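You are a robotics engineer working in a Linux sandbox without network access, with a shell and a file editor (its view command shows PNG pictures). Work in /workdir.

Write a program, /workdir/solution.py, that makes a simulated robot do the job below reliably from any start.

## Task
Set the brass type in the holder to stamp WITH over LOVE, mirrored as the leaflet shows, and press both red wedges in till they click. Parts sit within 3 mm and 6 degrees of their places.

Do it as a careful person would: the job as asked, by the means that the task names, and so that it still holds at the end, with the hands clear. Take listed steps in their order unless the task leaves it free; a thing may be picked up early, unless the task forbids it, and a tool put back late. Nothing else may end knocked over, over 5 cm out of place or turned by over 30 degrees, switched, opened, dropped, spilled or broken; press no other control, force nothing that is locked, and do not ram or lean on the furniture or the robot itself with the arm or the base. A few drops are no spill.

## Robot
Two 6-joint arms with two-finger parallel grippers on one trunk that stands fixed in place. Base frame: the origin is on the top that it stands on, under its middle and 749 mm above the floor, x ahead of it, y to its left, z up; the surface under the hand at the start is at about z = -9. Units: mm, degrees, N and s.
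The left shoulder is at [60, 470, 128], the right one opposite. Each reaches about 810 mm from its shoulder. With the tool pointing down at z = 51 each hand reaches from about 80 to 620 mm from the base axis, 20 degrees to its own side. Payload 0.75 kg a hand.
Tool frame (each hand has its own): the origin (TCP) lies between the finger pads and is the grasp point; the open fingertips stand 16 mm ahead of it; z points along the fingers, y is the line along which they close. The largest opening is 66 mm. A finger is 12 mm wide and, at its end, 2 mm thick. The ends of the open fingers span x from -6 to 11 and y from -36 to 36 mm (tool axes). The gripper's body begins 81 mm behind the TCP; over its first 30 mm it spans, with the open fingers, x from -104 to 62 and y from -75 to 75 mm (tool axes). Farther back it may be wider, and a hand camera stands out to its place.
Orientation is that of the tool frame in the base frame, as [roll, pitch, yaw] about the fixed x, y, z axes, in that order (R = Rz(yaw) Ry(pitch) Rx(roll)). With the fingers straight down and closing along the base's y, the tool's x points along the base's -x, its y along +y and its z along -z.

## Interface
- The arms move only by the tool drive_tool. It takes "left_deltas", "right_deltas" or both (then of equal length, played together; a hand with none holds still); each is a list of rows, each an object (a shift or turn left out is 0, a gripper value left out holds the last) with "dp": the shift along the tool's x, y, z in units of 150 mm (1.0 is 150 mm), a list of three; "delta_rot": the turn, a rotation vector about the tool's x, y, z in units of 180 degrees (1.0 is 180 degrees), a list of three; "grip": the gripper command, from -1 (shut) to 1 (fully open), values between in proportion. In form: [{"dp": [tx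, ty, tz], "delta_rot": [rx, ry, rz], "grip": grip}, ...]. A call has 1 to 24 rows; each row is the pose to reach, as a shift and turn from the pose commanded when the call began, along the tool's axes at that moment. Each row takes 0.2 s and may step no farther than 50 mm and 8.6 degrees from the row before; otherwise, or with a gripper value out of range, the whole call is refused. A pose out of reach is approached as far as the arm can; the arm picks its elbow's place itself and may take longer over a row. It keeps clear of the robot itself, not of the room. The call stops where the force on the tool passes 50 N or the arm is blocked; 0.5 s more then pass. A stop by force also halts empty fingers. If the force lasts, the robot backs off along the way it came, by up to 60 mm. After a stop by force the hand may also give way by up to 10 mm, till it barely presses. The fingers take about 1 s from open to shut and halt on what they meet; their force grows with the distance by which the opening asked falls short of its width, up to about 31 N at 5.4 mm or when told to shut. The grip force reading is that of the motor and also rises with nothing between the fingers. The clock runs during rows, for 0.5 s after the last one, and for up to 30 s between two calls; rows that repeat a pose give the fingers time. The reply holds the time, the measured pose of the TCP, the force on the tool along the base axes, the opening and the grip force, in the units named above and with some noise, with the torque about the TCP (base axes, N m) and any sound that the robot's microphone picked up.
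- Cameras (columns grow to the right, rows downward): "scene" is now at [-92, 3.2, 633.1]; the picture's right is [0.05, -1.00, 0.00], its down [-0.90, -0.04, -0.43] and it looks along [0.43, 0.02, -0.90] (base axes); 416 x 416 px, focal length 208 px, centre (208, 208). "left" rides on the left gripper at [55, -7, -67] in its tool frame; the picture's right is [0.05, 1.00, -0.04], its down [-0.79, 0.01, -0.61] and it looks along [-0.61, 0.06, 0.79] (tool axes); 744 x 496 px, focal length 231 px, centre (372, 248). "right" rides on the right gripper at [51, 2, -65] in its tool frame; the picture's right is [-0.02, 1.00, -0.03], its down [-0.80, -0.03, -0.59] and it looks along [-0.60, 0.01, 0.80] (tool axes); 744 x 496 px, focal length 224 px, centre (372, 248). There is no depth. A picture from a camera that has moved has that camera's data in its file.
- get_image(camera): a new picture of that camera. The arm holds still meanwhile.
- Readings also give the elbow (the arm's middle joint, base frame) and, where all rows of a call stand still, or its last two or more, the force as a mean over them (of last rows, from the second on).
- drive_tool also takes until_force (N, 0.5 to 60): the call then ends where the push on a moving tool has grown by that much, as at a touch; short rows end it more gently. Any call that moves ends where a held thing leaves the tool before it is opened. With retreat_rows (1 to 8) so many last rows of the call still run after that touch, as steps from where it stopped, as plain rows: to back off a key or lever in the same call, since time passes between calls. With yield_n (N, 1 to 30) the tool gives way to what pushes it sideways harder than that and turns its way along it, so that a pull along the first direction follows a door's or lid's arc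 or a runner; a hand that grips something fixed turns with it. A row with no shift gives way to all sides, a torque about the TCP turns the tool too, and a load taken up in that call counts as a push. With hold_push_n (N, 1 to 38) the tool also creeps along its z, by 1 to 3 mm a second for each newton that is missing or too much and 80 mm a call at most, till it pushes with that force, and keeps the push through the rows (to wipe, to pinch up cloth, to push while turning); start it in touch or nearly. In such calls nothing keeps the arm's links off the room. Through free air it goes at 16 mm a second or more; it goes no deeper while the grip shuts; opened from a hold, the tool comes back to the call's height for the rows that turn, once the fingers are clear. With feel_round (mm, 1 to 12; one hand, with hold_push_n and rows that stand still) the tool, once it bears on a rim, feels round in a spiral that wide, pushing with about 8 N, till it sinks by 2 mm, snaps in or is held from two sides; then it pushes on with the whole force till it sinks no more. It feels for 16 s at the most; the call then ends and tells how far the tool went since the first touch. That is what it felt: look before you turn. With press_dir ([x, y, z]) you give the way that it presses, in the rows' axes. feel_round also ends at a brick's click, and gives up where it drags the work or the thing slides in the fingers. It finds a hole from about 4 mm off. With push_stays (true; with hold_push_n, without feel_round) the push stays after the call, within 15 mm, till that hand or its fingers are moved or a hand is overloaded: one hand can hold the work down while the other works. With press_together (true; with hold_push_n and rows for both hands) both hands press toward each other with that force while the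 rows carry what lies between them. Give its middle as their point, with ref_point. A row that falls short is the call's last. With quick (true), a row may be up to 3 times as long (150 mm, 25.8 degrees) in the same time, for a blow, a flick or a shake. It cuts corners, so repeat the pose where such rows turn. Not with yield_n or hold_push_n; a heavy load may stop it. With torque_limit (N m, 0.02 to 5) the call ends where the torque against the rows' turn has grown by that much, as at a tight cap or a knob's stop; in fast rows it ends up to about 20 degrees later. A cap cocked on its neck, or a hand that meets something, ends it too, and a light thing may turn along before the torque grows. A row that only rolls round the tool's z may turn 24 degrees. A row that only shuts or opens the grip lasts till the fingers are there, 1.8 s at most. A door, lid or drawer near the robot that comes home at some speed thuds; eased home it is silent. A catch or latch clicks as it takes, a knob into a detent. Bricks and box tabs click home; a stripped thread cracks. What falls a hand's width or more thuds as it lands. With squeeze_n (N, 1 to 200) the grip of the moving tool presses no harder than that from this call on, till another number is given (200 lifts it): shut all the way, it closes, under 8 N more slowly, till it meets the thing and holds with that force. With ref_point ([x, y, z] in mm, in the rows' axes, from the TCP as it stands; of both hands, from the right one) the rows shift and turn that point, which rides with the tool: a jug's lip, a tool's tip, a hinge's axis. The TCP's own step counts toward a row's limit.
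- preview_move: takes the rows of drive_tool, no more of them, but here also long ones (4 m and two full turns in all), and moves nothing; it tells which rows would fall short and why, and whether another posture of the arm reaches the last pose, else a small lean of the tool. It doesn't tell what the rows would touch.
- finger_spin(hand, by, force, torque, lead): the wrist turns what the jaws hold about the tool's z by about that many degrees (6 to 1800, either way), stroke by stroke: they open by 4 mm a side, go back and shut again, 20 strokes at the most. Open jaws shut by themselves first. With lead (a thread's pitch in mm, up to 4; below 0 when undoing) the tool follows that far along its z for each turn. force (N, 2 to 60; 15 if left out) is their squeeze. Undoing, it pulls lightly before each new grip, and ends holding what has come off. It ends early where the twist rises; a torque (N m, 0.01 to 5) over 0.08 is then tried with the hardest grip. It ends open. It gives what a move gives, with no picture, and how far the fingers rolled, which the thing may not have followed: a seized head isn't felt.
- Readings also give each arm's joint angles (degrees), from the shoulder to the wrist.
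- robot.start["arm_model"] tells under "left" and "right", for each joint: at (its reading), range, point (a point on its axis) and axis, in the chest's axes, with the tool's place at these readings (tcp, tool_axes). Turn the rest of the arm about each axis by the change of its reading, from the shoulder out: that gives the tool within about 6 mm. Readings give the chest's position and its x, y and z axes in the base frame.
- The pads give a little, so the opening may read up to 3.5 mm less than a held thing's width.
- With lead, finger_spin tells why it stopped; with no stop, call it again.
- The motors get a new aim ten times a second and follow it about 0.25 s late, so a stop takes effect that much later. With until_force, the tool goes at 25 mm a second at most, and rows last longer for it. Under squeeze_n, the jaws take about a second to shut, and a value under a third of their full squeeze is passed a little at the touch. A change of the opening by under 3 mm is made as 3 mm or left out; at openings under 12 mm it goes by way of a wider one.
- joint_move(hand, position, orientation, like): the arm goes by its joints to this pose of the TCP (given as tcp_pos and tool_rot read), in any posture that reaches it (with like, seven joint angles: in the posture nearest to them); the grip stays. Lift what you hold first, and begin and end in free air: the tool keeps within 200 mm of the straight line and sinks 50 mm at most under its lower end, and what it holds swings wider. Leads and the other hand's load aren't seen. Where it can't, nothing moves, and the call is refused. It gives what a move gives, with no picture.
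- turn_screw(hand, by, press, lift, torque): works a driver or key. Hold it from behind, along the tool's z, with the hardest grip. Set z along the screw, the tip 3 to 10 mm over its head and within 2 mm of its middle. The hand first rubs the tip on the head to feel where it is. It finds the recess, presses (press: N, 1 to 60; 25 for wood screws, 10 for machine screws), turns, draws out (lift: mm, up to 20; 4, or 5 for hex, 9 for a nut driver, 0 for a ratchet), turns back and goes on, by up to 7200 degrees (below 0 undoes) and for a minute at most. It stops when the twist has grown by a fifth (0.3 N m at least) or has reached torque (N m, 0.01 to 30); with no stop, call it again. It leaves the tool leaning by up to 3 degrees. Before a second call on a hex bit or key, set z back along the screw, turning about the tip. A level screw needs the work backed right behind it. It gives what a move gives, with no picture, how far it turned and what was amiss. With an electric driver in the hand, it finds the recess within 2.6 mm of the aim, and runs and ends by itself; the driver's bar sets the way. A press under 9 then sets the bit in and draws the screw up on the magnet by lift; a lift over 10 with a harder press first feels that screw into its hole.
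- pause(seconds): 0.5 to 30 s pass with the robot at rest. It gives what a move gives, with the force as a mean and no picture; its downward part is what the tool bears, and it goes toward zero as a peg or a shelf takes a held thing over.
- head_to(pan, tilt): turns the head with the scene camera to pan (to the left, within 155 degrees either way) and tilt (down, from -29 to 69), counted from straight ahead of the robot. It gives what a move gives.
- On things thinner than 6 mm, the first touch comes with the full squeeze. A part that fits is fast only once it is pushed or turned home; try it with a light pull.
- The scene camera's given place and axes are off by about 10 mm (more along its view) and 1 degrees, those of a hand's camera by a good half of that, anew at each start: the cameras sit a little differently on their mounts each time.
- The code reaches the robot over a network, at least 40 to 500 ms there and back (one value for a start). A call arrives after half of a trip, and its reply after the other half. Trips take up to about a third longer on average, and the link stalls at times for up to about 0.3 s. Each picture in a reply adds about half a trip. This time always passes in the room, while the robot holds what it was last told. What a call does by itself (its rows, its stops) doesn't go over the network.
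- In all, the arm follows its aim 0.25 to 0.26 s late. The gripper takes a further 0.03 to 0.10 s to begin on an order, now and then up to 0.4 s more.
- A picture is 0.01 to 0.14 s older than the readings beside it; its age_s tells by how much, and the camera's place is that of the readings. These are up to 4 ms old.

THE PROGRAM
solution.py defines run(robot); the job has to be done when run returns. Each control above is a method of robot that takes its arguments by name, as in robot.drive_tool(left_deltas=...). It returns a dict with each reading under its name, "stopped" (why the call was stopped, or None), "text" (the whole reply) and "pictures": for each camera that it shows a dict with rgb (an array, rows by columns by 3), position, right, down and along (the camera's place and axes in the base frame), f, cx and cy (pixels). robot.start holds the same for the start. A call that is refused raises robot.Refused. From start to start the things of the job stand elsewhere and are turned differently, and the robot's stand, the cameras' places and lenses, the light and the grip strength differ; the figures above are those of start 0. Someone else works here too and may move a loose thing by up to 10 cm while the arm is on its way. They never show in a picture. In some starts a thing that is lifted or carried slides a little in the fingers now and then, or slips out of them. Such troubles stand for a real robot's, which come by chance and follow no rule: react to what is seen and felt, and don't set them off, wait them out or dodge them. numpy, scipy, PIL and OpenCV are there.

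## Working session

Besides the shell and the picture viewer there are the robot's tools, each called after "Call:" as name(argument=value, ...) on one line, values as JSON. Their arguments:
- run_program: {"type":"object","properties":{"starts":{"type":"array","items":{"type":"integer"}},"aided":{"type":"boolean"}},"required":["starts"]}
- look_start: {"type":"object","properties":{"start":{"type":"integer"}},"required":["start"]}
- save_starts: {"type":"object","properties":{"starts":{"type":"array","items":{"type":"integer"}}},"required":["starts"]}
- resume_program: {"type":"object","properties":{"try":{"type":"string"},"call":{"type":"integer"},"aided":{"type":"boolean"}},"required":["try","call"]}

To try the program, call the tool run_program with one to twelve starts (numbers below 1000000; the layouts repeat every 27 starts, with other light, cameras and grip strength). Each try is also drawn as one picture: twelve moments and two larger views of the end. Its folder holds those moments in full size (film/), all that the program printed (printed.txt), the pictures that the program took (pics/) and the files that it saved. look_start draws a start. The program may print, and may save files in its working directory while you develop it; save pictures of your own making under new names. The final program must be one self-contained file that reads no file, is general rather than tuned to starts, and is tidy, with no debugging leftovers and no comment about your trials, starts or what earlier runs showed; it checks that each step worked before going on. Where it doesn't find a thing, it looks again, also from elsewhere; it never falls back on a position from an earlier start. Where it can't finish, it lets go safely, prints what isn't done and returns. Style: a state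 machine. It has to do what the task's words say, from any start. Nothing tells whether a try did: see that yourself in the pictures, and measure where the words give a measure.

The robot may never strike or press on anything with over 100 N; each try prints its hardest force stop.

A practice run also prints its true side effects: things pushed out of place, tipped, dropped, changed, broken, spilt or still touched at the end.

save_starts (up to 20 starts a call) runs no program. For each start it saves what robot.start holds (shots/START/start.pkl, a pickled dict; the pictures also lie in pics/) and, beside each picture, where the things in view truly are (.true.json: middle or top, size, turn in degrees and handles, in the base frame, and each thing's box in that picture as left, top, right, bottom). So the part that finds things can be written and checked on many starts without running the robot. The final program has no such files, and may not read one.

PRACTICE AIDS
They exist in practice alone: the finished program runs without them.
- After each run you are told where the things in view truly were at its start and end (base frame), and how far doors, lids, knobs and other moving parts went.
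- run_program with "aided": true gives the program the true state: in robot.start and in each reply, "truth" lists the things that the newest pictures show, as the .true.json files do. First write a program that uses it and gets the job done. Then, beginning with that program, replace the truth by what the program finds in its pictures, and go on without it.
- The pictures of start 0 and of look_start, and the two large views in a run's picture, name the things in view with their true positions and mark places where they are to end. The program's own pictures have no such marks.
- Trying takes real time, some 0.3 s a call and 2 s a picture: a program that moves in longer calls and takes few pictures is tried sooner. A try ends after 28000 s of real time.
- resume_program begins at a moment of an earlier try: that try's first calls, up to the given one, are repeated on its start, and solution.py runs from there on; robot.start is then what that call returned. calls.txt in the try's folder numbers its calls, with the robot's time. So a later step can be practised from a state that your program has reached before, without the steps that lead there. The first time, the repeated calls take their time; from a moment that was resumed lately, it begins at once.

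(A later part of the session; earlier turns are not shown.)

```bash
cd /workdir && sed -n 1481,1850p solution.py
```

```text
    for _ in range(5):
        if len(spots):
            spot = spots[merit.argmax()]
            frames += [Part.resting(part.name, part.scale, spot, rot_z(yaw * DEG) @ rest).frame
                       for rest in np.unique(np.round(rests), axis=0) for yaw in range(0, 360, 30)]
            apart = norm(spots - spot) > 70
            spots, merit = spots[apart], merit[apart]
    return frames


def plan_transfer(room, arms, part, goal, failed, blocked):
    """The first pick and place on the cheapest way to bring a part to its goal in the holder.
    A letter not yet read is first stood on the table. Grasps count as dearer if they are like those
    of failed transfers, or close along an axis of the part on which the fingers were blocked."""
    grasps = grasps_of(part)
    goals = [goal, goal @ pose(rotation=rot_z(np.pi))][:1 + (part.name in REVERSIBLE)]
    pick = grasp_costs(room, arms, part, grasps)
    for transfer in failed:
        pick[arms.index(transfer.arm)] += 1.5 * (np.sum(grasps[:, :3, :3] * transfer.grasp[:3, :3], (1, 2)) > 2.9)
    for axis in blocked:
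        pick += 3 * np.abs(grasps[:, :3, 1] @ axis)
    pick = pick.ravel()
    frames = list(goals)
    costs = [grasp_costs(room, arms, part.at(frame), grasps, goal[:3, 0]).ravel() for frame in goals]
    unread = part.name != WEDGE and part.score < SURE
    if unread or np.min(pick + costs) > 2 * COST_OF_A_PICK:
        rests = [UPRIGHT] + part.tumbled * [ON_SIDE, ON_SIDE.T, rot_x(np.arctan2(*part.frame[2, 1:3].round()))]
        frames += stopovers(room, part, goal, rests)
        costs += [grasp_costs(room, arms, part.at(frame), grasps).ravel() for frame in frames[len(goals):]]
    costs = np.array(costs)
    onward = np.where(np.arange(len(frames)) < len(goals), 0, np.inf)
    for picks in range(5):
        if unread and picks == 2:
            costs[:len(goals)] = onward[:len(goals)] = onward[np.array(frames)[:, 2, 2] < 0.5] = np.inf
        once_held = np.min(costs + onward[:, None], 0)
        onward = np.minimum(onward, COST_OF_A_PICK + np.min(costs + once_held, 1))
    totals = pick + costs + onward[:, None]
    place, choice = np.unravel_index(totals.argmin(), totals.shape)
    if np.isinf(totals.min()):
        raise NoWay(f"no grasp brings the {part.name} to its place")
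    arm, grasp = divmod(choice, len(grasps))
    return Transfer(arms[arm], grasps[grasp], frames[place], place < len(goals), totals.min())


def turning(start, goal, turn, whole_turn):
    """Rotations in small steps from one to another. Of the whole turn that the joints allow,
    so much is made about the vertical, and the rest as a roll of the hand."""
    end = rot_z(-turn) @ goal
    tilt = unit(np.cross(start[:, 2], end[:, 2])) * np.arccos(min(start[:, 2] @ end[:, 2], 1))
    roll = np.unwrap([turn - whole_turn, yaw_of((spin(tilt) @ start).T @ end)])[1]
    return [rot_z(share * turn) @ spin(share * tilt) @ start @ rot_z(share * roll)
            for share in np.linspace(0, 1, 2 + int((abs(turn - roll) + norm(tilt)) * 6))]


def swinging_path(points, rotations, window):
    """A path over some points. The hand turns within a window between the first and last corner."""
    along = np.r_[0, np.cumsum(norm(np.diff(points, axis=0)) + 1e-6)]
    turns_at = np.linspace(*np.interp(window, (0, 1), (along[1], along[-2])), len(rotations))
    marks = np.unique(np.r_[np.arange(0, along[-1], 25), along, turns_at])
    turned_to = Slerp(turns_at, Rotation.from_matrix(rotations))(marks.clip(turns_at[0], turns_at[-1])).as_matrix()
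    positions = np.transpose([np.interp(marks, along, axis) for axis in points.T])
    return list(map(pose, positions, turned_to))


def plan_path(room, arm, goal):
    """A clear path for the hand, which travels over the low things and no higher than needed."""
    start, floor = arm.hand, room.table + TRAVEL_HEIGHT
    ends = np.array([arm.joints, arm.joints_at(goal)])
    waist, wrist = np.diff([ends[:, 0], ends[:, 5] + ends[:, 3] * np.cos(ends[:, 4])]).ravel()
    turnings = [turning(start[:3, :3], goal[:3, :3], turn, waist - wrist) for turn in (waist, waist - wrist)]
    middle = (start[:3, 3] + goal[:3, 3]) / 2
    detours = [np.zeros(3)] + [rot_z(angle * DEG)[:, 0] * far for far in (60, 130) for angle in range(0, 360, 60)]
    options = [(0.01 * rise + 0.004 * norm(detour) + 0.1 * (window != (0, 1)), rise, detour, window, rotations)
               for rise in (0, 60, 130, 210) for detour in detours
               for window in ((0, 1), (0, 0.05), (0.95, 1), (0.45, 0.55)) for rotations in turnings]
    best_cost, best_path = np.inf, None
    for price, rise, detour, window, rotations in sorted(options, key=lambda option: option[0]):
        if price >= best_cost:
            break
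        corners = [(x, y, max(z, floor + rise)) for x, y, z in (start[:3, 3], middle + detour, goal[:3, 3])]
        path = swinging_path(np.array([start[:3, 3], *corners, goal[:3, 3]]), rotations, window)
        costs = room.cost(arm, path, max(arm.opening, 40))
        jump = np.abs(np.diff(arm.joints_at(np.array(path)), axis=0)).max() > 60 * DEG
        cost = price + np.max(costs - np.linspace(costs[0], costs[-1], len(path))) + 100 * jump
        if cost < best_cost:
            best_cost, best_path = cost, path
    if best_cost > OUT_OF_THE_QUESTION:
        raise NoWay(f"the {arm.side} hand has no clear path")
    return best_path


def plan_look(room, arms, point, distance, yaws=range(-180, 180, 20), slant=10):
    """An arm and a pose from which its camera sees a point well clear of the fingers.
    slant is the angle wanted between the line of sight and the vertical."""
    best = (OUT_OF_THE_QUESTION, None, None)
    for arm in arms:
        camera = np.array([50.0, 0.0, -83.0]) if arm.mount is None else arm.mount[:3, 3]
        outward = unit(np.cross(point - SHOULDERS[arm.side], UP))
        hands, prices = [], []
        for yaw, lean, reach, farther in itertools.product(yaws, (-25, -10, 5, 15), (0, 15, 30), (0, 40, 100)):
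            turn = spin(outward * reach * DEG) @ pointing_down(point, yaw * DEG, lean * DEG)[:3, :3]
            sight = turn @ CLEAR_SIGHT
            hands.append(pose(point - sight * (distance + farther) - turn @ camera, turn))
            prices.append(0.02 * farther + 0.04 * abs(np.arccos(-sight[2]) / DEG - slant))
        effort = np.abs(arm.joints_at(np.array(hands)) - arm.joints) @ (0.5, 0.3, 0.3, 0.1, 0.1, 0.2)
        costs = room.cost(arm, hands, WIDE_OPEN) + prices + effort + 0.01 * norm(point - SHOULDERS[arm.side])
        best = min(best, (costs.min(), arm, hands[costs.argmin()]), key=lambda option: option[0])
    if best[1] is None:
        raise NoWay("no hand can look there")
    return best[1:]


def plan_press(room, arms, point):
    """The arm, and the pose of its shut hand, that press down best on a point."""
    options = []
    for arm in arms:
        outward = unit(np.cross(point - SHOULDERS[arm.side], UP))
        turns = list(itertools.product((0, 6, 12), range(0, 360, 15)))
        hands = [pose(point, spin(outward * reach * DEG) @ rot_z(yaw * DEG) @ DOWN) for reach, yaw in turns]
        prices = [0.15 * reach + 0.01 * norm(point - SHOULDERS[arm.side]) for reach, _ in turns]
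        costs = room.cost(arm, hands, 0) + prices
        options.append((costs.min(), arm, hands[costs.argmin()]))
    cost, arm, hand = min(options, key=lambda option: option[0])
    if cost > OUT_OF_THE_QUESTION:
        raise NoWay("no hand reaches the wedge")
    return arm, hand


def plan_put_down(room, arm, part):
    """Where on the bare table an arm can set down the part that it holds."""
    grasp = inverse(part.frame) @ arm.hand
    rests = sorted(BOX_TURNS, key=lambda rest: -rest[2] @ part.frame[2, :3])[:1]
    frames = stopovers(room, part, part.frame, rests)
    costs = room.cost(arm, np.array(frames) @ grasp, arm.opening + GRIP_PLAY)
    return Transfer(arm, grasp, frames[costs.argmin()], False, costs.min())


# ---------------------------------------------------------------------------------------------------- the job

LINES = (("W", "I", "T", "H", WEDGE), ("L", "O", "V", "E", WEDGE))
PARKED = {"left": pointing_down((285, 450, 270)), "right": pointing_down((285, -450, 270))}
REACH_UP_HIGH = 430.0
SETBACKS_A_PART, PICKS_A_PART = 10, 16

# The sides from which a place is looked at where a part was lost.
ALL_ROUND = None
LOOKS_AFTER_A_LOSS = (0, 120, -120, ALL_ROUND, 60, 180)

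# Heights over the channel's floor. A part is set right down before it is let go, so that it can't bounce.
ENTERED, SET_DOWN = 3.0, 0.5
WAY_IN = (27.0, 13.0, ENTERED)


class State(Enum):
    CLEAR_VIEW = auto()
    OVERVIEW = auto()
    CALIBRATE = auto()
    SURVEY = auto()
    CHOOSE = auto()
    SEARCH = auto()
    INSPECT = auto()
    EXAMINE = auto()
    PLAN = auto()
    PICK = auto()
    PUT_DOWN = auto()
    INSERT = auto()
    CHECK_SLOT = auto()
    PRESS = auto()
    CHECK_LINE = auto()
    CHECK_ALL = auto()
    RECOVER = auto()
    LET_GO = auto()
    RETREAT = auto()
    DONE = auto()


@dataclass(eq=False)
class Slot:
    """A place in a holder of scale 1, and the part as last seen there, in the holder's frame."""
    name: str
    line: int
    place: np.ndarray
    part: Part = None
    locked: bool = False
    picks: int = 0

    @property
    def done(self):
        return self.part is not None and (self.locked or self.name != WEDGE)

    @property
    def slack(self):
        """How far the part stands off its place, toward the end of its line."""
        return max(self.place[0] * self.part.scale - self.part.frame[0, 3], 0)


def empty_slots():
    slots = []
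    for line, (names, y) in enumerate(zip(LINES, (LINE_OFFSET, -LINE_OFFSET)), 1):
        edge = CHANNEL_LENGTH / 2
        for name in names:
            slots.append(Slot(name, line, np.array([edge - WIDTHS[name] / 2, y, 0])))
            edge -= WIDTHS[name]
        slots[-1].place[0] -= (edge + CHANNEL_LENGTH / 2) / 2
    return slots


def around(yaw):
    return yaw + np.arange(-45, 46, 15)


class Job:
    """The state machine. Each state is the method of its name, and returns the next state."""

    def __init__(self, robot):
        self.robot = robot
        self.arms = [Arm(robot, side) for side in ("left", "right")]
        self.arms[0].other, self.arms[1].other = self.arms[::-1]
        self.slots = empty_slots()
        self.loose, self.to_search, self.dismissed, self.failed, self.blocked = [], [], [], [], []
        self.setbacks, self.calibrated, self.in_doubt = 0, False, False
        self.calibration = self.room = self.arm = self.slot = self.part = self.transfer = self.in_hand = None

    # What is where.

    def placed(self, without=None):
        parts = [slot.part for slot in self.slots if slot.part not in (None, without)]
        return [part.at(self.calibration.holder @ part.frame) for part in parts]

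    def parts(self, without=None):
        return [part for part in self.loose if part is not without] + self.placed(without)

    def neighbour(self, step):
        """The slot before (-1) or after (1) the one at hand in its line, if a part sits in it."""
        other = self.slots[(self.slots.index(self.slot) + step) % len(self.slots)]
        return other if other.line == self.slot.line and other.part is not None else None

    def seat_for(self, frame):
        """How a part that is turned about like this sits in the slot at hand, in the holder's frame."""
        turn = np.round(self.calibration.holder[:3, :3].T @ frame[:3, :3])
        return pose(self.slot.place * self.calibration.scale, turn)

    def holder_solids(self, margin=0.0):
        return [solid.at(self.calibration.holder, margin, self.calibration.scale) for solid in holder_model().solids]

    def lay_out(self, without=None):
        self.room.lay_out(self.calibration.table, self.holder_solids() + [part.solid() for part in self.parts(without)])

    def covers(self, view, point, without=None):
        """The solids that may hide a thing at this point, in the camera's frame."""
        solids = [part.solid(0.7) for part in self.parts(without) if norm(part.middle - point) < 90]
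        if norm(self.calibration.holder[:3, 3] - point) < 150:
            solids += self.holder_solids(0.3)
        return [solid.at(inverse(view.pose)) for solid in solids]

    def sight_holder(self, view):
        covers = [part.solid(1.0).at(inverse(view.pose)) for part in self.parts()]
        return self.calibration.sight_holder(self.arm, view, covers)

    def holder_in(self, view):
        """The holder's pose as this view shows it; if too little of it shows, as calibrated."""
        seen = self.sight_holder(view)
        return self.calibration.holder if seen is None else seen

    def grounds_at(self, spot):
        """The heights at which a part may rest near this spot."""
        holder, scale = self.calibration.holder, self.calibration.scale
        grounds = [self.room.ground_at(spot)]
        if self.on_holder(spot):
            grounds += [holder[2, 3] + height * scale for height in (0, CHANNEL_DEPTH, TYPE_HEIGHT)]
        return grounds

    def on_holder(self, spot):
        return np.all(np.abs(apply(inverse(self.calibration.holder), spot)[:2]) < (100, 70))

    def scan(self, view, centre, radius):
        """Brings the list of loose parts round a point up to date, and gives those seen now."""
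        scale = self.calibration.scale
        found = upright_letters(view, centre, scale, radius + 20)
        for patch in unexplained(view, WEDGE, [part for part in self.placed() if part.name == WEDGE]):
            spot = view.on_plane(patch.mean(0), centre[2] + 12)
            if norm(spot[:2] - centre[:2]) < radius:
                covers = [solid.at(inverse(view.pose)) for solid in self.holder_solids(0.3) if self.on_holder(spot)]
                fits = [resting_wedge(view, scale, patch.mean(0), ground, covers) for ground in self.grounds_at(spot)]
                wedge = max(fits, key=lambda each: each.score)
                if wedge.score > 0.7:
                    found.append(wedge)
        seen = []
        for part in found:
            part = grounded(view, part, min(self.grounds_at(part.middle), key=lambda ground: abs(ground - part.ground)))
            known = [old for old in self.parts() if norm(old.middle - part.middle) < 15]
            if all(old in self.loose and part.score > min(old.score - 0.05, SURE) for old in known):
                if part.score >= SURE:
                    known += [old for old in self.loose if old.name == part.name != WEDGE]
                self.loose = [old for old in self.loose if old not in known] + [part]
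                seen.append(part)
        return seen

    def lose_part(self, place):
        """Forgets where the part at hand is, and notes where to look for it first."""
        self.loose = [part for part in self.loose if part is not self.part]
        self.to_search = [(place[:2], yaw) for yaw in LOOKS_AFTER_A_LOSS] + self.usual_places()
        self.in_hand, self.dismissed = None, []

    def guess_at(self, place, score=0.0):
        spot = np.r_[place[:2], self.calibration.table + 8]
        return Part(self.slot.name, pose(spot), self.calibration.scale, score)

    def dismiss(self, guess):
        """Gives up a guess, and notes that the search goes on round it."""
        self.loose = [part for part in self.loose if part is not guess]
        self.dismissed.append(guess.middle)
        self.to_search.insert(0, (guess.middle[:2], 120 * len(self.dismissed)))

    def take_back(self, slot):
        """Counts the part in a slot as lying loose there, to be looked at and set anew."""
        self.loose.append(Part(slot.name, self.calibration.holder @ slot.part.frame, slot.part.scale, 0.1))
        slot.part = None

    def usual_places(self):
        places = [tray.mean(0) for tray in self.room.trays] + [self.calibration.holder[:2, 3]]
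        if self.slot.name == WEDGE:
            places = [spot + self.room.shift for spot in self.room.overview.red_spots] + places
        table = box((330, 160, 480), (0, 200, -200, 400, -400), (0,))[:, :2]
        return [(place, yaw) for yaw in (80, -80) for place in (*places, *table)]

    # Moves that several states share.

    def travel(self, arm, goal, speed=170.0, grip=None):
        if self.arm not in (None, arm):
            self.travel(self.arm, PARKED[self.arm.side], grip=WIDE_OPEN)
        self.arm = arm
        self.lay_out(self.part)
        arm.fall_in_step()
        arm.follow(plan_path(self.room, arm, goal), speed, grip)

    def look_at(self, arms, point, distance, **choices):
        self.travel(*plan_look(self.room, arms, point, distance, **choices), grip=WIDE_OPEN)
        return self.arm.look()

    def look_over(self, place, distance, radius, **choices):
        centre = np.r_[place[:2], self.room.ground_at(place)]
        view = self.look_at(self.arms, centre, distance, **choices)
        return view, self.scan(view, centre, radius)

    def track_part(self, search=0):
        view, part = self.arm.look(), self.part
        covers = self.covers(view, part.middle, part)
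        seen = fit_part(view, part, in_camera(view, spread(3, (1, 1, 4))), covers, search=search)
        if seen.score < (0.45 if part.tumbled else 0.68):
            raise Setback(f"the {part.name} is no longer where it was")
        part.frame = seen.frame

    def see_in_hand(self):
        """Checks that the part is still held, and how. Gives the view, or None if that isn't clear from it."""
        arm, part = self.arm, self.part
        if arm.opening < 0.6 * part.size.min():
            raise Setback(f"the {part.name} has slipped out of the fingers")
        view = arm.look()
        part.frame = arm.hand @ self.in_hand
        seen = held_part(view, part, arm.hand, self.covers(view, part.middle, part))
        if seen.score < (0.45 if part.name == WEDGE else 0.55):
            return None
        part.frame, self.in_hand = seen.frame, inverse(arm.hand) @ seen.frame
        return view

    def release(self):
        """Opens the fingers and draws them off so that neither of them rubs along the part."""
        arm, held_at = self.arm, self.arm.hand
        self.part.frame, self.in_hand = held_at @ self.in_hand, None
```

```bash
cd /workdir && sed -n 1851,2177p solution.py
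```

```text
        arm.set_grip(arm.opening + GRIP_PLAY)
        if norm(difference(arm.hand, held_at)[:3]) > 1.5:
            arm.go(shifted(held_at, 2 * UP), 20, touching=True)
        arm.go(held_at @ pose(-HOVER * UP))

    def views_of_holder(self):
        """Views from one side after another, each with the holder's pose as it shows it."""
        for yaw in (0, 120, -120):
            view = self.look_at(self.arms, self.calibration.holder[:3, 3], 150, yaws=around(yaw), slant=5)
            yield view, self.holder_in(view)

    def seen_in_slot(self, view, holder, slot, part):
        """A part as the view shows it if it sits in this slot, else None; both in the holder's frame."""
        expected = part.at(holder @ part.frame)
        if unit(view.pose[:3, 3] - expected.middle)[2] < 0.55:
            return None
        covers = self.covers(view, expected.middle, slot.part or self.part)
        seen = fit_part(view, expected, in_camera(view, spread(2, 2)), covers, search=3)
        height, tilt = seen.frame[2, 3] - holder[2, 3], norm(difference(seen.frame, expected.frame)[3:])
        position = apply(inverse(holder), grounded(view, seen, holder[2, 3]).middle) - UP * part.size / 2
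        off = position - slot.place * part.scale
        least_score, most_height, most_tilt = (0.7, 8, 10 * DEG) if slot.name == WEDGE else (0.8, 3.5, 5 * DEG)
        if seen.score < least_score or norm(off[:2]) > 3.5 or height > most_height or tilt > most_tilt:
            return None
        return Part(part.name, pose(position, part.frame[:3, :3]), part.scale)

    def not_seated(self, slots):
        """Those of these slots in which no view shows the part that was put there."""
        for view, holder in self.views_of_holder():
            slots = [slot for slot in slots if self.seen_in_slot(view, holder, slot, slot.part) is None]
            if not slots:
                break
        return slots

    # The states.

    def clear_view(self):
        """Parks both arms where they hide least of the table."""
        for arm in self.arms:
            arm.fall_in_step()
            start, shoulder, goal = arm.hand[:3, 3], SHOULDERS[arm.side][:2], PARKED[arm.side][:3, 3]
            x, y = shoulder + unit(start[:2] - shoulder) * min(norm(start[:2] - shoulder), REACH_UP_HIGH)
            top = max(start[2], 290)
            arm.follow([pointing_down(point) for point in ((x, y, top), (goal[0], y, top), goal)])
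        return State.OVERVIEW

    def overview(self):
        """Maps the table with the head camera."""
        self.robot.head_to(pan=8 * np.sin(2 * self.setbacks), tilt=62 - 3 * (self.setbacks % 3))
        overview = Overview(View(self.robot.get_image(camera="scene")["pictures"]["scene"]))
        self.calibration = Calibration(self.arms, overview.holder)
        self.room = Room(overview, np.zeros(2))
        return State.CALIBRATE

    def calibrate(self):
        """Has each hand's camera look at the holder from several sides."""
        for arm, inward in zip(self.arms, (-60, 60)):
            sightings = 0
            for yaw, slant in ((0, 10), (80, 10), (0, 35), (-80, 10), (160, 10), (40, 25), (-40, 25)):
                if sightings < 4:
                    view = self.look_at([arm], self.calibration.holder[:3, 3], 170 if sightings else 220,
                                        yaws=around(inward + yaw), slant=slant)
                    sightings += self.sight_holder(view) is not None
            if sightings < 3:
                raise Setback("the holder isn't found")
            self.room = Room(self.room.overview, self.calibration.holder[:2, 3] - self.room.overview.holder)
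        self.calibrated = True
        return State.SURVEY

    def survey(self):
        """Reads the letters on the trays and finds the wedges."""
        for tray in sorted(self.room.trays, key=lambda corners: corners[:, 1].mean()):
            for yaw in (0, 180):
                self.look_over(tray.mean(0), 200, 150, yaws=around(yaw))
        for spot in self.room.overview.red_spots:
            wedges = [part for part in self.loose if part.name == WEDGE]
            if len(wedges) < 2 and all(norm(wedge.middle[:2] - spot - self.room.shift) > 50 for wedge in wedges):
                self.look_over(spot + self.room.shift, 180, 70)
        return State.CHOOSE

    def choose(self):
        """Takes the next open slot, and a part for it."""
        open_slots = [slot for slot in self.slots if not slot.done]
        if not open_slots:
            return State.CHECK_ALL
        if self.in_doubt:
            return State.CHECK_LINE
        slot, self.transfer = open_slots[0], None
        if slot is not self.slot:
            self.slot, self.setbacks, self.failed, self.dismissed = slot, 0, [], []
            self.to_search = self.usual_places()
            for arm in self.arms:
                arm.clicked = False
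        if slot.part is not None:
            return State.PRESS
        parts = [part for part in self.loose if part.name == slot.name]
        if len(parts) < sum(each.name == slot.name for each in open_slots) and self.to_search:
            return State.SEARCH
        if not parts:
            print(f"The {slot.name} isn't to be found.")
            return State.RETREAT
        self.part = max(parts, key=lambda part: part.score + 0.1 * part.frame[2, 2] + self.on_holder(part.middle))
        return State.INSPECT

    def search(self):
        """Looks for a missing part in the next likely place. A mere patch of its colour scores below 0."""
        (place, yaw), name = self.to_search.pop(0), self.slot.name
        if yaw is ALL_ROUND:
            self.part, self.dismissed = self.guess_at(place), []
            return State.EXAMINE
        with suppress(NoWay):
            view, _ = self.look_over(place, 210, 160, yaws=around(yaw), slant=25)
            known = [part for part in self.parts() if part.score > 0.8 or part.name == name]
            for spot in stray_spots(view, name, known, self.calibration.table + 20):
                away = norm(spot[:2] - place)
                if away < 160 and all(norm(spot - other) > 30 for other in self.dismissed):
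                    self.loose.append(self.guess_at(spot, -away / 1000))
        return State.CHOOSE

    def inspect(self):
        """Looks at the part from close by, since it may have been moved."""
        part, seen = self.part, []
        choices = dict(yaws=around(110 * self.setbacks)) if self.setbacks else {}
        with suppress(NoWay):
            _, seen = self.look_over(part.middle, 150, 110, slant=15, **choices)
        same = [each for each in seen if each.name == part.name and norm(each.middle - part.middle) < 45]
        if same:
            self.part = min(same, key=lambda each: norm(each.middle - part.middle))
            self.loose = [each for each in self.loose if each is not part]
            return State.PLAN if self.part.score >= SURE else State.EXAMINE
        moved = any(each.name == part.name != WEDGE or norm(each.middle - part.middle) < 15
                    for each in seen if each.score >= SURE)
        return State.CHOOSE if moved else State.EXAMINE

    def examine(self):
        """Looks from all round at a part that doesn't stand as expected."""
        guess, views = self.part, []
        for yaw in range(-144, 145, 72):
            with suppress(NoWay):
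                view = self.look_at([self.arm], guess.middle, 140, yaws=(yaw - 15, yaw, yaw + 15), slant=42)
                if self.on_holder(guess.middle):
                    in_holder = inverse(self.holder_in(view)) @ view.pose
                    view.pose = self.calibration.holder @ in_holder
                views.append(view)
        self.loose = [part for part in self.loose if part is not guess and norm(part.middle - guess.middle) > 15]
        near = [part for part in self.parts() if part.score >= SURE and norm(part.middle - guess.middle) < 80]
        fixed = self.holder_solids(0.3) if self.on_holder(guess.middle) else []
        self.part = found = examine(views, near, fixed, guess) if len(views) > 2 else None
        if found is None:
            self.dismiss(guess)
            return State.CHOOSE
        found.score = min(found.score, SURE - 0.01)
        self.loose.append(found)
        return State.PLAN

    def plan(self):
        """Chooses arm and grasp, and whether the part has to be put down on the way."""
        self.slot.picks += 1
        if self.slot.picks > PICKS_A_PART:
            print(f"The {self.slot.name} can't be brought to its place.")
            return State.RETREAT
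        self.loose = [part for part in self.loose if part.score > 0]
        self.lay_out(self.part)
        goal = self.calibration.holder @ pose(self.slot.place * self.calibration.scale + ENTERED * UP)
        try:
            self.transfer = plan_transfer(self.room, self.arms, self.part, goal, self.failed, self.blocked)
        except NoWay:
            self.dismiss(self.part)
            raise
        return State.PICK

    def pick(self):
        """Steers the fingers round the part, grips it and lifts it."""
        arm, grasp, part = self.transfer.arm, self.transfer.grasp, self.part
        span = span_of(part, grasp)
        self.travel(arm, part.frame @ grasp @ pose(-HOVER * UP), grip=span + GRIP_PLAY)
        for back, search in ((17, 5), (0, 0)):
            self.track_part(search)
            arm.go(part.frame @ grasp @ pose(-back * UP))
        self.track_part()
        off = difference(inverse(part.frame @ grasp) @ arm.hand, np.eye(4))
        self.blocked.append(grasp[:3, 1])
        if norm(off[:3] / (3.5, 3.5, 5)) > 1:
            raise Setback(f"the fingers didn't get round the {part.name}")
        arm.set_grip(0)
        if not -4 < arm.opening - span < (3.5 if part.tumbled else 1.5):
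            raise Setback(f"the fingers didn't close on the {part.name}")
        self.in_hand, self.blocked = inverse(grasp @ nudged(np.eye(4), off * (1, 0, 1, 0, 1, 0))), []
        arm.go(shifted(arm.hand, 30 * UP))
        self.see_in_hand()
        return State.INSERT if self.transfer.final else State.PUT_DOWN

    def put_down(self):
        """Sets the part on the table, to be gripped anew."""
        arm, target = self.arm, self.transfer.target
        self.travel(arm, shifted(target, 20 * UP) @ inverse(self.in_hand), 100)
        self.see_in_hand()
        arm.go(shifted(target, 0.5 * UP) @ inverse(self.in_hand), 40, touching=True)
        self.release()
        return State.CHOOSE

    def insert(self):
        """Lowers the part into its channel with some play, and slides it up to its neighbour."""
        arm, slot, holder, seat = self.arm, self.slot, self.calibration.holder, self.seat_for(self.transfer.target)
        ahead, behind = self.neighbour(-1), self.neighbour(1)
        hemmed_in = slot.name == WEDGE or behind is not None
        slack = sum(each.slack for each in (ahead, behind) if each is not None)
        aside = slack / 2 if hemmed_in else slack + 3.0

        def hand_for(aside, height):
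            return holder @ shifted(seat, (-aside, 0, height)) @ inverse(self.in_hand)

        self.travel(arm, hand_for(aside, 36), 100)
        heights, catches = list(WAY_IN), 0
        while heights:
            view, height = self.see_in_hand(), heights.pop(0)
            cost = self.room.cost(arm, [hand_for(aside, ENTERED)], arm.opening)[0]
            if view is None or cost > self.transfer.cost + 15:
                raise Setback(f"the {slot.name} sits oddly in the fingers")
            holder = self.holder_in(view)
            arm.go(hand_for(aside, height), 40, touching=height == ENTERED)
            if arm.hand[2, 3] > hand_for(aside, height)[2, 3] + 4:
                heights, catches = list(WAY_IN), catches + 1
            if catches == 3:
                self.in_doubt = True
                raise Setback(f"the {slot.name} catches on something on its way in")
        arm.go(hand_for(aside if hemmed_in else -1.0, SET_DOWN), 20, touching=True)
        self.release()
        self.part.frame = holder @ seat
        return State.CHECK_SLOT

    def check_slot(self):
        """Checks that the part sits in its slot."""
        view, slot, part = self.arm.look(), self.slot, self.part
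        seated = part.at(self.seat_for(part.frame))
        for view, holder in itertools.chain([(view, self.holder_in(view))], self.views_of_holder()):
            slot.part = self.seen_in_slot(view, holder, slot, seated)
            if slot.part is not None:
                self.loose.remove(part)
                return State.CHOOSE
        self.lose_part(part.middle)
        raise Setback(f"the {slot.name} doesn't sit in its place")

    def press(self):
        """Presses the wedge in with the shut fingers till it clicks."""
        slot, holder = self.slot, self.calibration.holder
        top = apply(slot.part.frame, UP * slot.part.size)
        self.lay_out(slot.part)
        arm, hand = plan_press(self.room, self.arms, apply(holder, top))
        self.travel(arm, shifted(hand, 25 * UP), grip=0)
        hand = pose(apply(self.holder_in(arm.look()), top), hand[:3, :3])
        arm.go(shifted(hand, 8 * UP), 40)
        arm.go(shifted(hand, -UP), 20, touching=True)
        arm.press_down()
        arm.go(shifted(arm.hand, HOVER * UP))
        slot.locked = any(each.clicked for each in self.arms)
        if slot.locked:
            return State.CHOOSE
        if self.setbacks % 2:
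            self.take_back(slot)
            self.in_doubt = True
        raise Setback(f"the wedge of line {slot.line} didn't click")

    def check_line(self):
        """After trouble in a line, marks what doesn't sit in its place there to be set anew."""
        filled = [slot for slot in self.slots if slot.line == self.slot.line and slot.part is not None]
        for slot in self.not_seated(filled):
            self.take_back(slot)
        self.in_doubt = False
        return State.CHOOSE

    def check_all(self):
        """Checks both finished lines."""
        for slot in self.not_seated(self.slots):
            slot.part = None
        return State.RETREAT

    def recover(self):
        """After a setback, frees the hand and lifts it."""
        arm = self.arm
        if arm is None:
            return State.CLEAR_VIEW if self.setbacks < SETBACKS_A_PART else State.DONE
        if self.transfer is not None:
            self.failed.append(self.transfer)
        if self.in_hand is not None and arm.opening < 0.6 * self.part.size.min():
            self.lose_part(arm.hand[:3, 3])
        elif arm.stopped:
            arm.back_off()
        if self.in_hand is None and arm.grip == 0 and arm.opening > 4:
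            arm.set_grip(arm.opening + GRIP_PLAY)
        arm.go(shifted(arm.hand, max(self.calibration.table + TRAVEL_HEIGHT - arm.hand[2, 3], 10) * UP), touching=True)
        if self.setbacks >= SETBACKS_A_PART:
            return State.RETREAT if self.in_hand is None else State.LET_GO
        if self.in_hand is not None:
            self.transfer = plan_put_down(self.room, arm, self.part.at(arm.hand @ self.in_hand))
            return State.PUT_DOWN
        if not self.calibrated:
            self.travel(arm, PARKED[arm.side])
            return State.OVERVIEW
        return State.CHOOSE

    def let_go(self):
        """Sets the part down on whatever lies under it."""
        part = self.part.at(self.arm.hand @ self.in_hand)
        self.arm.go(shifted(self.arm.hand, (self.room.height_at(part.middle) - part.ground) * UP), 40, touching=True)
        self.release()
        return State.RETREAT

    def retreat(self):
        """Takes the hand clear of the work."""
        if self.arm is not None:
            self.travel(self.arm, PARKED[self.arm.side], grip=WIDE_OPEN)
        return State.DONE


def run(robot):
    job, state = Job(robot), State.CLEAR_VIEW
    while state is not State.DONE:
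        try:
            state = getattr(job, state.name.lower())()
        except (Setback, robot.Refused, ValueError, cv2.error) as setback:
            print(f"{state.name}: {setback}")
            job.setbacks += 1
            state = State.RECOVER if job.setbacks < SETBACKS_A_PART + 4 else State.DONE
    for slot in job.slots:
        if not slot.done:
            print(f"Not done: the {slot.name} of line {slot.line}.")
```

```bash
cd /workdir && cp solution.py /tmp/solution_041.py && cp -r src /tmp/src_041 && md5sum solution.py
```

```text
fae9604c988bf3c7bbdcac02dcab0915  solution.py
```

Call:
run_program(starts=[209,210,211,212,213,214,215,216,217])

```text
start 209: the program ran to its end; ended at 781 s after 345 calls; force stops 0; side effects: none; picture: runs/041_start209/film.png
truly, at the start (base frame, mm): letter w type middle [323.0, 259.0, 8.0], turned 55.0 degrees; letter i type middle [336.0, -319.0, 8.0], turned -43.0 degrees; letter t type middle [288.0, -212.0, 8.0], turned -49.0 degrees; letter h type middle [219.0, -322.0, 8.0], turned -66.0 degrees; letter l type middle [263.0, -258.0, 8.0], turned -33.0 degrees; letter o type middle [358.0, 339.0, 8.0], turned 153.0 degrees; letter v type middle [263.0, 317.0, 8.0], turned 136.0 degrees; letter e type middle [250.0, 174.0, 8.0], turned -2.0 degrees; locking wedge middle [188.0, -91.0, -1.0], turned -34.0 degrees; locking wedge middle [314.0, -396.0, 7.0], turned 125.0 degrees; letter n type middle [337.0, 178.0, 7.0], turned -98.0 degrees; letter f type middle [389.0, -249.0, 8.0], turned -116.0 degrees; wooden type tray middle [315.0, -294.0, -5.0], turned -116.0 degrees; type setting leaflet middle [564.0, 59.0, 124.0], turned -92.0 degrees; wooden type tray middle [301.0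, 257.0, -5.0], turned -98.0 degrees; letter a type middle [254.0, 263.0, 8.0], turned -98.0 degrees
truly, at the end (base frame, mm): letter w type middle [361.0, -50.0, 15.0], turned -91.0 degrees; letter i type middle [361.0, -28.0, 15.0], turned 89.0 degrees; letter t type middle [361.0, -11.0, 15.0], turned -91.0 degrees; letter h type middle [362.0, 11.0, 15.0], turned -91.0 degrees; letter l type middle [310.0, -55.0, 15.0], turned -91.0 degrees; letter o type middle [311.0, -33.0, 15.0], turned 89.0 degrees; letter v type middle [312.0, -8.0, 15.0], turned -91.0 degrees; letter e type middle [312.0, 15.0, 15.0], turned -91.0 degrees; locking wedge middle [312.0, 34.0, 14.0], turned 88.0 degrees; locking wedge middle [362.0, 33.0, 14.0], turned 88.0 degrees; glue remover bottle middle [437.0, 476.0, 103.0], turned -15.0 degrees; wooden type tray middle [315.0, -294.0, -5.0], turned -116.0 degrees; letter a type middle [254.0, 263.0, 8.0], turned -98.0 degrees; wooden type tray middle [301.0, 257.0, -5.0], turned -98.0 degrees; letter f type middle [389.0, -249.0, 8.0], turned -116.0 degrees; framed proof middle [569.0, -371.0, 43.0], turned -145.0 degrees

start 210: the program ran to its end; ended at 810 s after 359 calls; force stops 0; side effects: none; picture: runs/041_start210/film.png
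truly, at the start (base frame, mm): letter w type middle [317.0, 248.0, 11.0], turned -85.0 degrees; letter i type middle [294.0, -264.0, 11.0], turned -161.0 degrees; letter t type middle [179.0, 250.0, 11.0], turned 115.0 degrees; letter h type middle [183.0, -367.0, 11.0], turned 119.0 degrees; letter l type middle [190.0, -290.0, 11.0], turned 78.0 degrees; letter o type middle [176.0, -209.0, 11.0], turned -99.0 degrees; letter v type middle [249.0, 352.0, 11.0], turned -138.0 degrees; letter e type middle [350.0, 336.0, 11.0], turned 176.0 degrees; locking wedge middle [348.0, -107.0, 3.0], turned -114.0 degrees; locking wedge middle [277.0, -344.0, 10.0], turned -34.0 degrees; letter n type middle [277.0, 201.0, 11.0], turned -115.0 degrees; wooden type tray middle [268.0, 286.0, -1.0], turned -115.0 degrees; letter a type middle [227.0, 306.0, 12.0], turned -115.0 degrees; letter f type middle [286.0, -206.0, 11.0], turned -90.0 degrees; type setting leaflet middle [540.0, 25.0, 117.0], turned -91.0 degrees; wooden type tray middle [241.0, -279.0, -1.0], turned -90.0 degrees
truly, at the end (base frame, mm): letter w type middle [295.0, -56.0, 19.0], turned -96.0 degrees; letter i type middle [297.0, -34.0, 19.0], turned -96.0 degrees; letter t type middle [299.0, -18.0, 19.0], turned -96.0 degrees; letter h type middle [301.0, 4.0, 19.0], turned 84.0 degrees; letter l type middle [245.0, -56.0, 19.0], turned -96.0 degrees; letter o type middle [247.0, -34.0, 19.0], turned -96.0 degrees; letter v type middle [250.0, -10.0, 19.0], turned -96.0 degrees; letter e type middle [253.0, 12.0, 19.0], turned -96.0 degrees; locking wedge middle [255.0, 31.0, 18.0], turned 84.0 degrees; locking wedge middle [304.0, 25.0, 18.0], turned -97.0 degrees; glue bottle middle [368.0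, -520.0, 81.0], turned 155.0 degrees; letter a type middle [227.0, 306.0, 12.0], turned -115.0 degrees; framed proof middle [476.0, -413.0, 45.0], turned -77.0 degrees; wooden type tray middle [268.0, 286.0, -1.0], turned -115.0 degrees; wooden type tray middle [241.0, -279.0, -1.0], turned -90.0 degrees; letter f type middle [286.0, -206.0, 11.0], turned -90.0 degrees

start 211: the program ran to its end; ended at 634 s after 340 calls; force stops 0; side effects: none; picture: runs/041_start211/film.png
truly, at the start (base frame, mm): letter w type middle [336.0, 324.0, 10.0], turned 16.0 degrees; letter i type middle [296.0, -235.0, 10.0], turned 105.0 degrees; letter t type middle [219.0, -236.0, 10.0], turned 39.0 degrees; letter h type middle [167.0, -175.0, 10.0], turned -17.0 degrees; letter l type middle [233.0, 254.0, 10.0], turned -95.0 degrees; letter o type middle [206.0, 355.0, 10.0], turned 76.0 degrees; letter v type middle [193.0, -323.0, 10.0], turned -84.0 degrees; letter e type middle [295.0, -288.0, 10.0], turned -103.0 degrees; locking wedge middle [431.0, -153.0, 1.0], turned 40.0 degrees; locking wedge middle [306.0, 369.0, 9.0], turned -23.0 degrees; letter n type middle [334.0, 254.0, 9.0], turned -80.0 degrees; letter f type middle [275.0, -154.0, 10.0], turned -79.0 degrees; wooden type tray middle [245.0, -231.0, -2.0], turned -79.0 degrees; letter a type middle [235.0, 309.0, 10.0], turned -80.0 degrees; wooden type tray middle [279.0, 316.0, -2.0], turned -80.0 degrees; type setting leaflet middle [584.0, -6.0, 126.0], turned -89.0 degrees
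truly, at the end (base frame, mm): letter w type middle [333.0, 4.0, 17.0], turned -89.0 degrees; letter i type middle [332.0, 25.0, 17.0], turned 91.0 degrees; letter t type middle [332.0, 41.0, 17.0], turned -89.0 degrees; letter h type middle [332.0, 63.0, 17.0], turned -89.0 degrees; letter l type middle [285.0, -2.0, 17.0], turned -89.0 degrees; letter o type middle [285.0, 19.0, 17.0], turned -89.0 degrees; letter v type middle [284.0, 42.0, 17.0], turned -89.0 degrees; letter e type middle [283.0, 65.0, 17.0], turned -89.0 degrees; locking wedge middle [283.0, 82.0, 16.0], turned 90.0 degrees; locking wedge middle [331.0, 83.0, 16.0], turned -89.0 degrees; glue bottle middle [356.0, 545.0, 80.0], turned -84.0 degrees; letter a type middle [235.0, 309.0, 10.0], turned -80.0 degrees; wooden type tray middle [279.0, 316.0, -2.0], turned -80.0 degrees; glue remover bottle middle [527.0, 341.0, 106.0], turned 158.0 degrees; letter n type middle [334.0, 254.0, 9.0], turned -80.0 degrees; wooden type tray middle [245.0, -231.0, -2.0], turned -79.0 degrees

start 212: the program ran to its end; ended at 603 s after 320 calls; force stops 0; side effects: none; picture: runs/041_start212/film.png
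truly, at the start (base frame, mm): letter w type middle [332.0, 305.0, 15.0], turned -107.0 degrees; letter i type middle [334.0, -284.0, 15.0], turned -77.0 degrees; letter t type middle [344.0, -327.0, 15.0], turned -80.0 degrees; letter h type middle [233.0, 356.0, 15.0], turned -93.0 degrees; letter l type middle [272.0, -281.0, 15.0], turned 168.0 degrees; letter o type middle [264.0, -383.0, 15.0], turned 35.0 degrees; letter v type middle [247.0, -208.0, 15.0], turned -25.0 degrees; letter e type middle [201.0, 238.0, 15.0], turned 43.0 degrees; locking wedge middle [238.0, 12.0, 7.0], turned 136.0 degrees; locking wedge middle [317.0, 354.0, 15.0], turned 41.0 degrees; letter n type middle [316.0, 228.0, 16.0], turned -87.0 degrees; type setting leaflet middle [568.0, 42.0, 139.0], turned -92.0 degrees; letter f type middle [327.0, -189.0, 16.0], turned -76.0 degrees; wooden type tray middle [301.0, -274.0, 4.0], turned -76.0 degrees; wooden type tray middle [267.0, 302.0, 4.0], turned -87.0 degrees; letter a type middle [222.0, 300.0, 15.0], turned -87.0 degrees
truly, at the end (base frame, mm): letter w type middle [373.0, -22.0, 22.0], turned -90.0 degrees; letter i type middle [373.0, -2.0, 22.0], turned 90.0 degrees; letter t type middle [373.0, 13.0, 22.0], turned -90.0 degrees; letter h type middle [373.0, 33.0, 22.0], turned -90.0 degrees; letter l type middle [328.0, -27.0, 22.0], turned -90.0 degrees; letter o type middle [328.0, -8.0, 22.0], turned 90.0 degrees; letter v type middle [328.0, 15.0, 22.0], turned -90.0 degrees; letter e type middle [328.0, 35.0, 22.0], turned -90.0 degrees; locking wedge middle [328.0, 52.0, 21.0], turned 91.0 degrees; locking wedge middle [373.0, 52.0, 21.0], turned -90.0 degrees; glue bottle middle [352.0, 503.0, 86.0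], turned 133.0 degrees; letter a type middle [222.0, 300.0, 15.0], turned -87.0 degrees; wooden type tray middle [267.0, 302.0, 4.0], turned -87.0 degrees; wooden type tray middle [301.0, -274.0, 4.0], turned -76.0 degrees; letter n type middle [316.0, 228.0, 16.0], turned -87.0 degrees; letter f type middle [327.0, -189.0, 16.0], turned -76.0 degrees

start 213: the program ran to its end; ended at 801 s after 364 calls; force stops 0; side effects: none; picture: runs/041_start213/film.png
truly, at the start (base frame, mm): letter w type middle [340.0, 375.0, 15.0], turned 88.0 degrees; letter i type middle [361.0, -163.0, 15.0], turned -82.0 degrees; letter t type middle [338.0, 473.0, 15.0], turned -154.0 degrees; letter h type middle [258.0, -127.0, 15.0], turned 139.0 degrees; letter l type middle [262.0, -203.0, 15.0], turned -16.0 degrees; letter o type middle [245.0, 473.0, 15.0], turned -175.0 degrees; letter v type middle [283.0, -295.0, 15.0], turned -62.0 degrees; letter e type middle [215.0, 331.0, 15.0], turned 114.0 degrees; locking wedge middle [168.0, 207.0, 6.0], turned 110.0 degrees; locking wedge middle [365.0, -273.0, 14.0], turned 94.0 degrees; letter f type middle [333.0, -114.0, 14.0], turned -74.0 degrees; type setting leaflet middle [545.0, 60.0, 138.0], turned -85.0 degrees; wooden type tray middle [308.0, -200.0, 2.0], turned -74.0 degrees; letter n type middle [313.0, 314.0, 15.0], turned -94.0 degrees; letter a type middle [225.0, 397.0, 14.0], turned -94.0 degrees; wooden type tray middle [272.0, 393.0, 2.0], turned -94.0 degrees
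truly, at the end (base frame, mm): letter w type middle [312.0, 30.0, 22.0], turned -89.0 degrees; letter i type middle [311.0, 52.0, 22.0], turned -89.0 degrees; letter t type middle [311.0, 69.0, 22.0], turned -89.0 degrees; letter h type middle [310.0, 91.0, 22.0], turned -89.0 degrees; letter l type middle [262.0, 23.0, 22.0], turned -88.0 degrees; letter o type middle [262.0, 45.0, 22.0], turned 92.0 degrees; letter v type middle [260.0, 69.0, 22.0], turned -88.0 degrees; letter e type middle [261.0, 92.0, 22.0], turned -88.0 degrees; locking wedge middle [260.0, 111.0, 21.0], turned 91.0 degrees; locking wedge middle [310.0, 112.0, 21.0], turned -89.0 degrees; glue bottle middle [390.0, 599.0, 84.0], turned 25.0 degrees; letter a type middle [225.0, 397.0, 14.0], turned -94.0 degrees; glue bottle middle [479.0, -391.0, 84.0], turned 158.0 degrees; wooden type tray middle [272.0, 393.0, 2.0], turned -94.0 degrees; letter n type middle [313.0, 314.0, 15.0], turned -94.0 degrees; glue remover bottle middle [513.0, 518.0, 110.0], turned 137.0 degrees

start 214: the program ran to its end; ended at 746 s after 364 calls; force stops 0; side effects: none; picture: runs/041_start214/film.png
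truly, at the start (base frame, mm): letter w type middle [351.0, 383.0, 9.0], turned 119.0 degrees; letter i type middle [277.0, -180.0, 9.0], turned -68.0 degrees; letter t type middle [359.0, -260.0, 9.0], turned 66.0 degrees; letter h type middle [152.0, -190.0, 9.0], turned -101.0 degrees; letter l type middle [311.0, 476.0, 9.0], turned 98.0 degrees; letter o type middle [233.0, 465.0, 9.0], turned -75.0 degrees; letter v type middle [286.0, -294.0, 9.0], turned 138.0 degrees; letter e type middle [263.0, 314.0, 9.0], turned 28.0 degrees; locking wedge middle [407.0, -14.0, 0.0], turned -9.0 degrees; locking wedge middle [236.0, -216.0, 8.0], turned 134.0 degrees; letter f type middle [251.0, -125.0, 9.0], turned -52.0 degrees; wooden type tray middle [265.0, -216.0, -3.0], turned -52.0 degrees; letter n type middle [349.0, 313.0, 10.0], turned -81.0 degrees; letter a type middle [247.0, 378.0, 9.0], turned -81.0 degrees; wooden type tray middle [292.0, 385.0, -3.0], turned -81.0 degrees; type setting leaflet middle [583.0, 99.0, 119.0], turned -85.0 degrees
truly, at the end (base frame, mm): letter w type middle [340.0, 63.0, 15.0], turned -83.0 degrees; letter i type middle [337.0, 83.0, 15.0], turned -83.0 degrees; letter t type middle [336.0, 98.0, 15.0], turned -83.0 degrees; letter h type middle [333.0, 118.0, 15.0], turned -83.0 degrees; letter l type middle [295.0, 52.0, 15.0], turned -83.0 degrees; letter o type middle [293.0, 72.0, 15.0], turned -83.0 degrees; letter v type middle [290.0, 95.0, 15.0], turned -83.0 degrees; letter e type middle [288.0, 116.0, 15.0], turned -83.0 degrees; locking wedge middle [285.0, 132.0, 15.0], turned 97.0 degrees; locking wedge middle [331.0, 138.0, 15.0], turned 97.0 degrees; letter a type middle [247.0, 378.0, 9.0],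 turned -81.0 degrees; wooden type tray middle [292.0, 385.0, -3.0], turned -81.0 degrees; letter n type middle [349.0, 313.0, 10.0], turned -81.0 degrees; wooden type tray middle [265.0, -216.0, -3.0], turned -52.0 degrees; letter f type middle [251.0, -125.0, 9.0], turned -52.0 degrees

start 215: the program ran to its end; ended at 748 s after 339 calls; force stops 0; side effects: none; picture: runs/041_start215/film.png
truly, at the start (base frame, mm): letter w type middle [325.0, 341.0, 7.0], turned -50.0 degrees; letter i type middle [327.0, -263.0, 7.0], turned -153.0 degrees; letter t type middle [256.0, 256.0, 7.0], turned 2.0 degrees; letter h type middle [267.0, -326.0, 7.0], turned -166.0 degrees; letter l type middle [266.0, -247.0, 7.0], turned 133.0 degrees; letter o type middle [248.0, 451.0, 7.0], turned 5.0 degrees; letter v type middle [246.0, -196.0, 7.0], turned -63.0 degrees; letter e type middle [346.0, 429.0, 7.0], turned -165.0 degrees; locking wedge middle [178.0, 179.0, -2.0], turned -151.0 degrees; locking wedge middle [345.0, -339.0, 6.0], turned 85.0 degrees; letter f type middle [327.0, -168.0, 7.0], turned -79.0 degrees; letter n type middle [332.0, 278.0, 7.0], turned -94.0 degrees; letter a type middle [253.0, 364.0, 8.0], turned -94.0 degrees; wooden type tray middle [295.0, 361.0, -5.0], turned -94.0 degrees; type setting leaflet middle [547.0, 69.0, 132.0], turned -85.0 degrees; wooden type tray middle [300.0, -255.0, -5.0], turned -79.0 degrees
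truly, at the end (base frame, mm): letter w type middle [334.0, -8.0, 14.0], turned -89.0 degrees; letter i type middle [334.0, 12.0, 14.0], turned -89.0 degrees; letter t type middle [334.0, 28.0, 14.0], turned -89.0 degrees; letter h type middle [333.0, 49.0, 14.0], turned 91.0 degrees; letter l type middle [287.0, -14.0, 14.0], turned -89.0 degrees; letter o type middle [288.0, 6.0, 14.0], turned -89.0 degrees; letter v type middle [287.0, 29.0, 14.0], turned -89.0 degrees; letter e type middle [287.0, 50.0, 14.0], turned -89.0 degrees; locking wedge middle [287.0, 68.0, 13.0], turned 91.0 degrees; locking wedge middle [333.0, 69.0, 13.0], turned -89.0 degrees; letter a type middle [253.0, 364.0, 8.0], turned -94.0 degrees; glue remover bottle middle [489.0, -421.0, 103.0], turned 143.0 degrees; wooden type tray middle [295.0, 361.0, -5.0], turned -94.0 degrees; letter n type middle [332.0, 278.0, 7.0], turned -94.0 degrees; wooden type tray middle [300.0, -255.0, -5.0], turned -79.0 degrees; letter f type middle [327.0, -168.0, 7.0], turned -79.0 degrees

start 216: the program ran to its end; ended at 602 s after 328 calls; force stops 0; side effects: none; picture: runs/041_start216/film.png
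truly, at the start (base frame, mm): letter w type middle [339.0, 341.0, 8.0], turned 14.0 degrees; letter i type middle [338.0, -258.0, 8.0], turned -118.0 degrees; letter t type middle [250.0, 419.0, 8.0], turned 175.0 degrees; letter h type middle [248.0, -228.0, 8.0], turned 98.0 degrees; letter l type middle [269.0, -291.0, 8.0], turned 153.0 degrees; letter o type middle [269.0, -361.0, 8.0], turned -166.0 degrees; letter v type middle [233.0, 279.0, 8.0], turned 35.0 degrees; letter e type middle [373.0, -330.0, 8.0], turned -100.0 degrees; locking wedge middle [443.0, 82.0, -1.0], turned -25.0 degrees; locking wedge middle [341.0, 411.0, 7.0], turned -95.0 degrees; letter a type middle [222.0, 344.0, 7.0], turned -93.0 degrees; wooden type tray middle [270.0, 342.0, -5.0], turned -93.0 degrees; glue remover bottle middle [502.0, 401.0, 104.0], turned 125.0 degrees; letter n type middle [315.0, 266.0, 7.0], turned -93.0 degrees; wooden type tray middle [311.0, -278.0, -5.0], turned -80.0 degrees; letter f type middle [346.0, -198.0, 8.0], turned -80.0 degrees
truly, at the end (base frame, mm): letter w type middle [348.0, -8.0, 16.0], turned -89.0 degrees; letter i type middle [348.0, 14.0, 16.0], turned -89.0 degrees; letter t type middle [348.0, 30.0, 16.0], turned -89.0 degrees; letter h type middle [348.0, 53.0, 16.0], turned -89.0 degrees; letter l type middle [299.0, -15.0, 16.0], turned -89.0 degrees; letter o type middle [298.0, 7.0, 16.0], turned -89.0 degrees; letter v type middle [298.0, 32.0, 16.0], turned -89.0 degrees; letter e type middle [297.0, 55.0, 16.0], turned -89.0 degrees; locking wedge middle [297.0, 73.0, 15.0], turned 90.0 degrees; locking wedge middle [347.0, 74.0, 15.0], turned -90.0 degrees; glue remover bottle middle [506.0, 402.0,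 104.0], turned 116.0 degrees; letter a type middle [222.0, 344.0, 7.0], turned -93.0 degrees; wooden type tray middle [270.0, 341.0, -5.0], turned -93.0 degrees; letter n type middle [315.0, 266.0, 7.0], turned -93.0 degrees; wooden type tray middle [311.0, -278.0, -5.0], turned -80.0 degrees; letter f type middle [346.0, -198.0, 8.0], turned -80.0 degrees

start 217: the program ran to its end; ended at 591 s after 325 calls; force stops 0; side effects: none; picture: runs/041_start217/film.png
truly, at the start (base frame, mm): letter w type middle [361.0, 318.0, 9.0], turned -39.0 degrees; letter i type middle [384.0, -257.0, 9.0], turned 13.0 degrees; letter t type middle [224.0, -243.0, 9.0], turned 58.0 degrees; letter h type middle [360.0, -389.0, 9.0], turned -25.0 degrees; letter l type middle [284.0, -298.0, 9.0], turned 80.0 degrees; letter o type middle [275.0, 412.0, 9.0], turned -126.0 degrees; letter v type middle [282.0, 229.0, 9.0], turned -11.0 degrees; letter e type middle [410.0, -305.0, 9.0], turned 36.0 degrees; locking wedge middle [430.0, 17.0, 0.0], turned 62.0 degrees; locking wedge middle [324.0, 415.0, 8.0], turned 83.0 degrees; letter f type middle [316.0, -203.0, 9.0], turned -53.0 degrees; letter n type middle [358.0, 256.0, 9.0], turned -82.0 degrees; letter a type middle [262.0, 324.0, 8.0], turned -82.0 degrees; type setting leaflet middle [589.0, 131.0, 116.0], turned -83.0 degrees; wooden type tray middle [304.0, 330.0, -4.0], turned -82.0 degrees; wooden type tray middle [330.0, -294.0, -4.0], turned -53.0 degrees
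truly, at the end (base frame, mm): letter w type middle [363.0, -2.0, 16.0], turned -85.0 degrees; letter i type middle [360.0, 20.0, 16.0], turned -85.0 degrees; letter t type middle [358.0, 37.0, 16.0], turned -84.0 degrees; letter h type middle [356.0, 59.0, 16.0], turned 96.0 degrees; letter l type middle [313.0, -12.0, 16.0], turned -84.0 degrees; letter o type middle [311.0, 9.0, 16.0], turned 96.0 degrees; letter v type middle [308.0, 34.0, 16.0], turned -84.0 degrees; letter e type middle [306.0, 57.0, 16.0], turned -84.0 degrees; locking wedge middle [304.0, 76.0, 15.0], turned 96.0 degrees; locking wedge middle [354.0, 81.0, 15.0], turned 95.0 degrees; letter a type middle [262.0, 324.0, 8.0], turned -82.0 degrees; wooden type tray middle [304.0, 330.0, -4.0], turned -82.0 degrees; glue bottle middle [526.0, 449.0, 78.0], turned -126.0 degrees; wooden type tray middle [330.0, -294.0, -4.0], turned -53.0 degrees; glue remover bottle middle [553.0, -455.0, 104.0], turned -100.0 degrees; letter n type middle [358.0, 256.0, 9.0], turned -82.0 degrees
```

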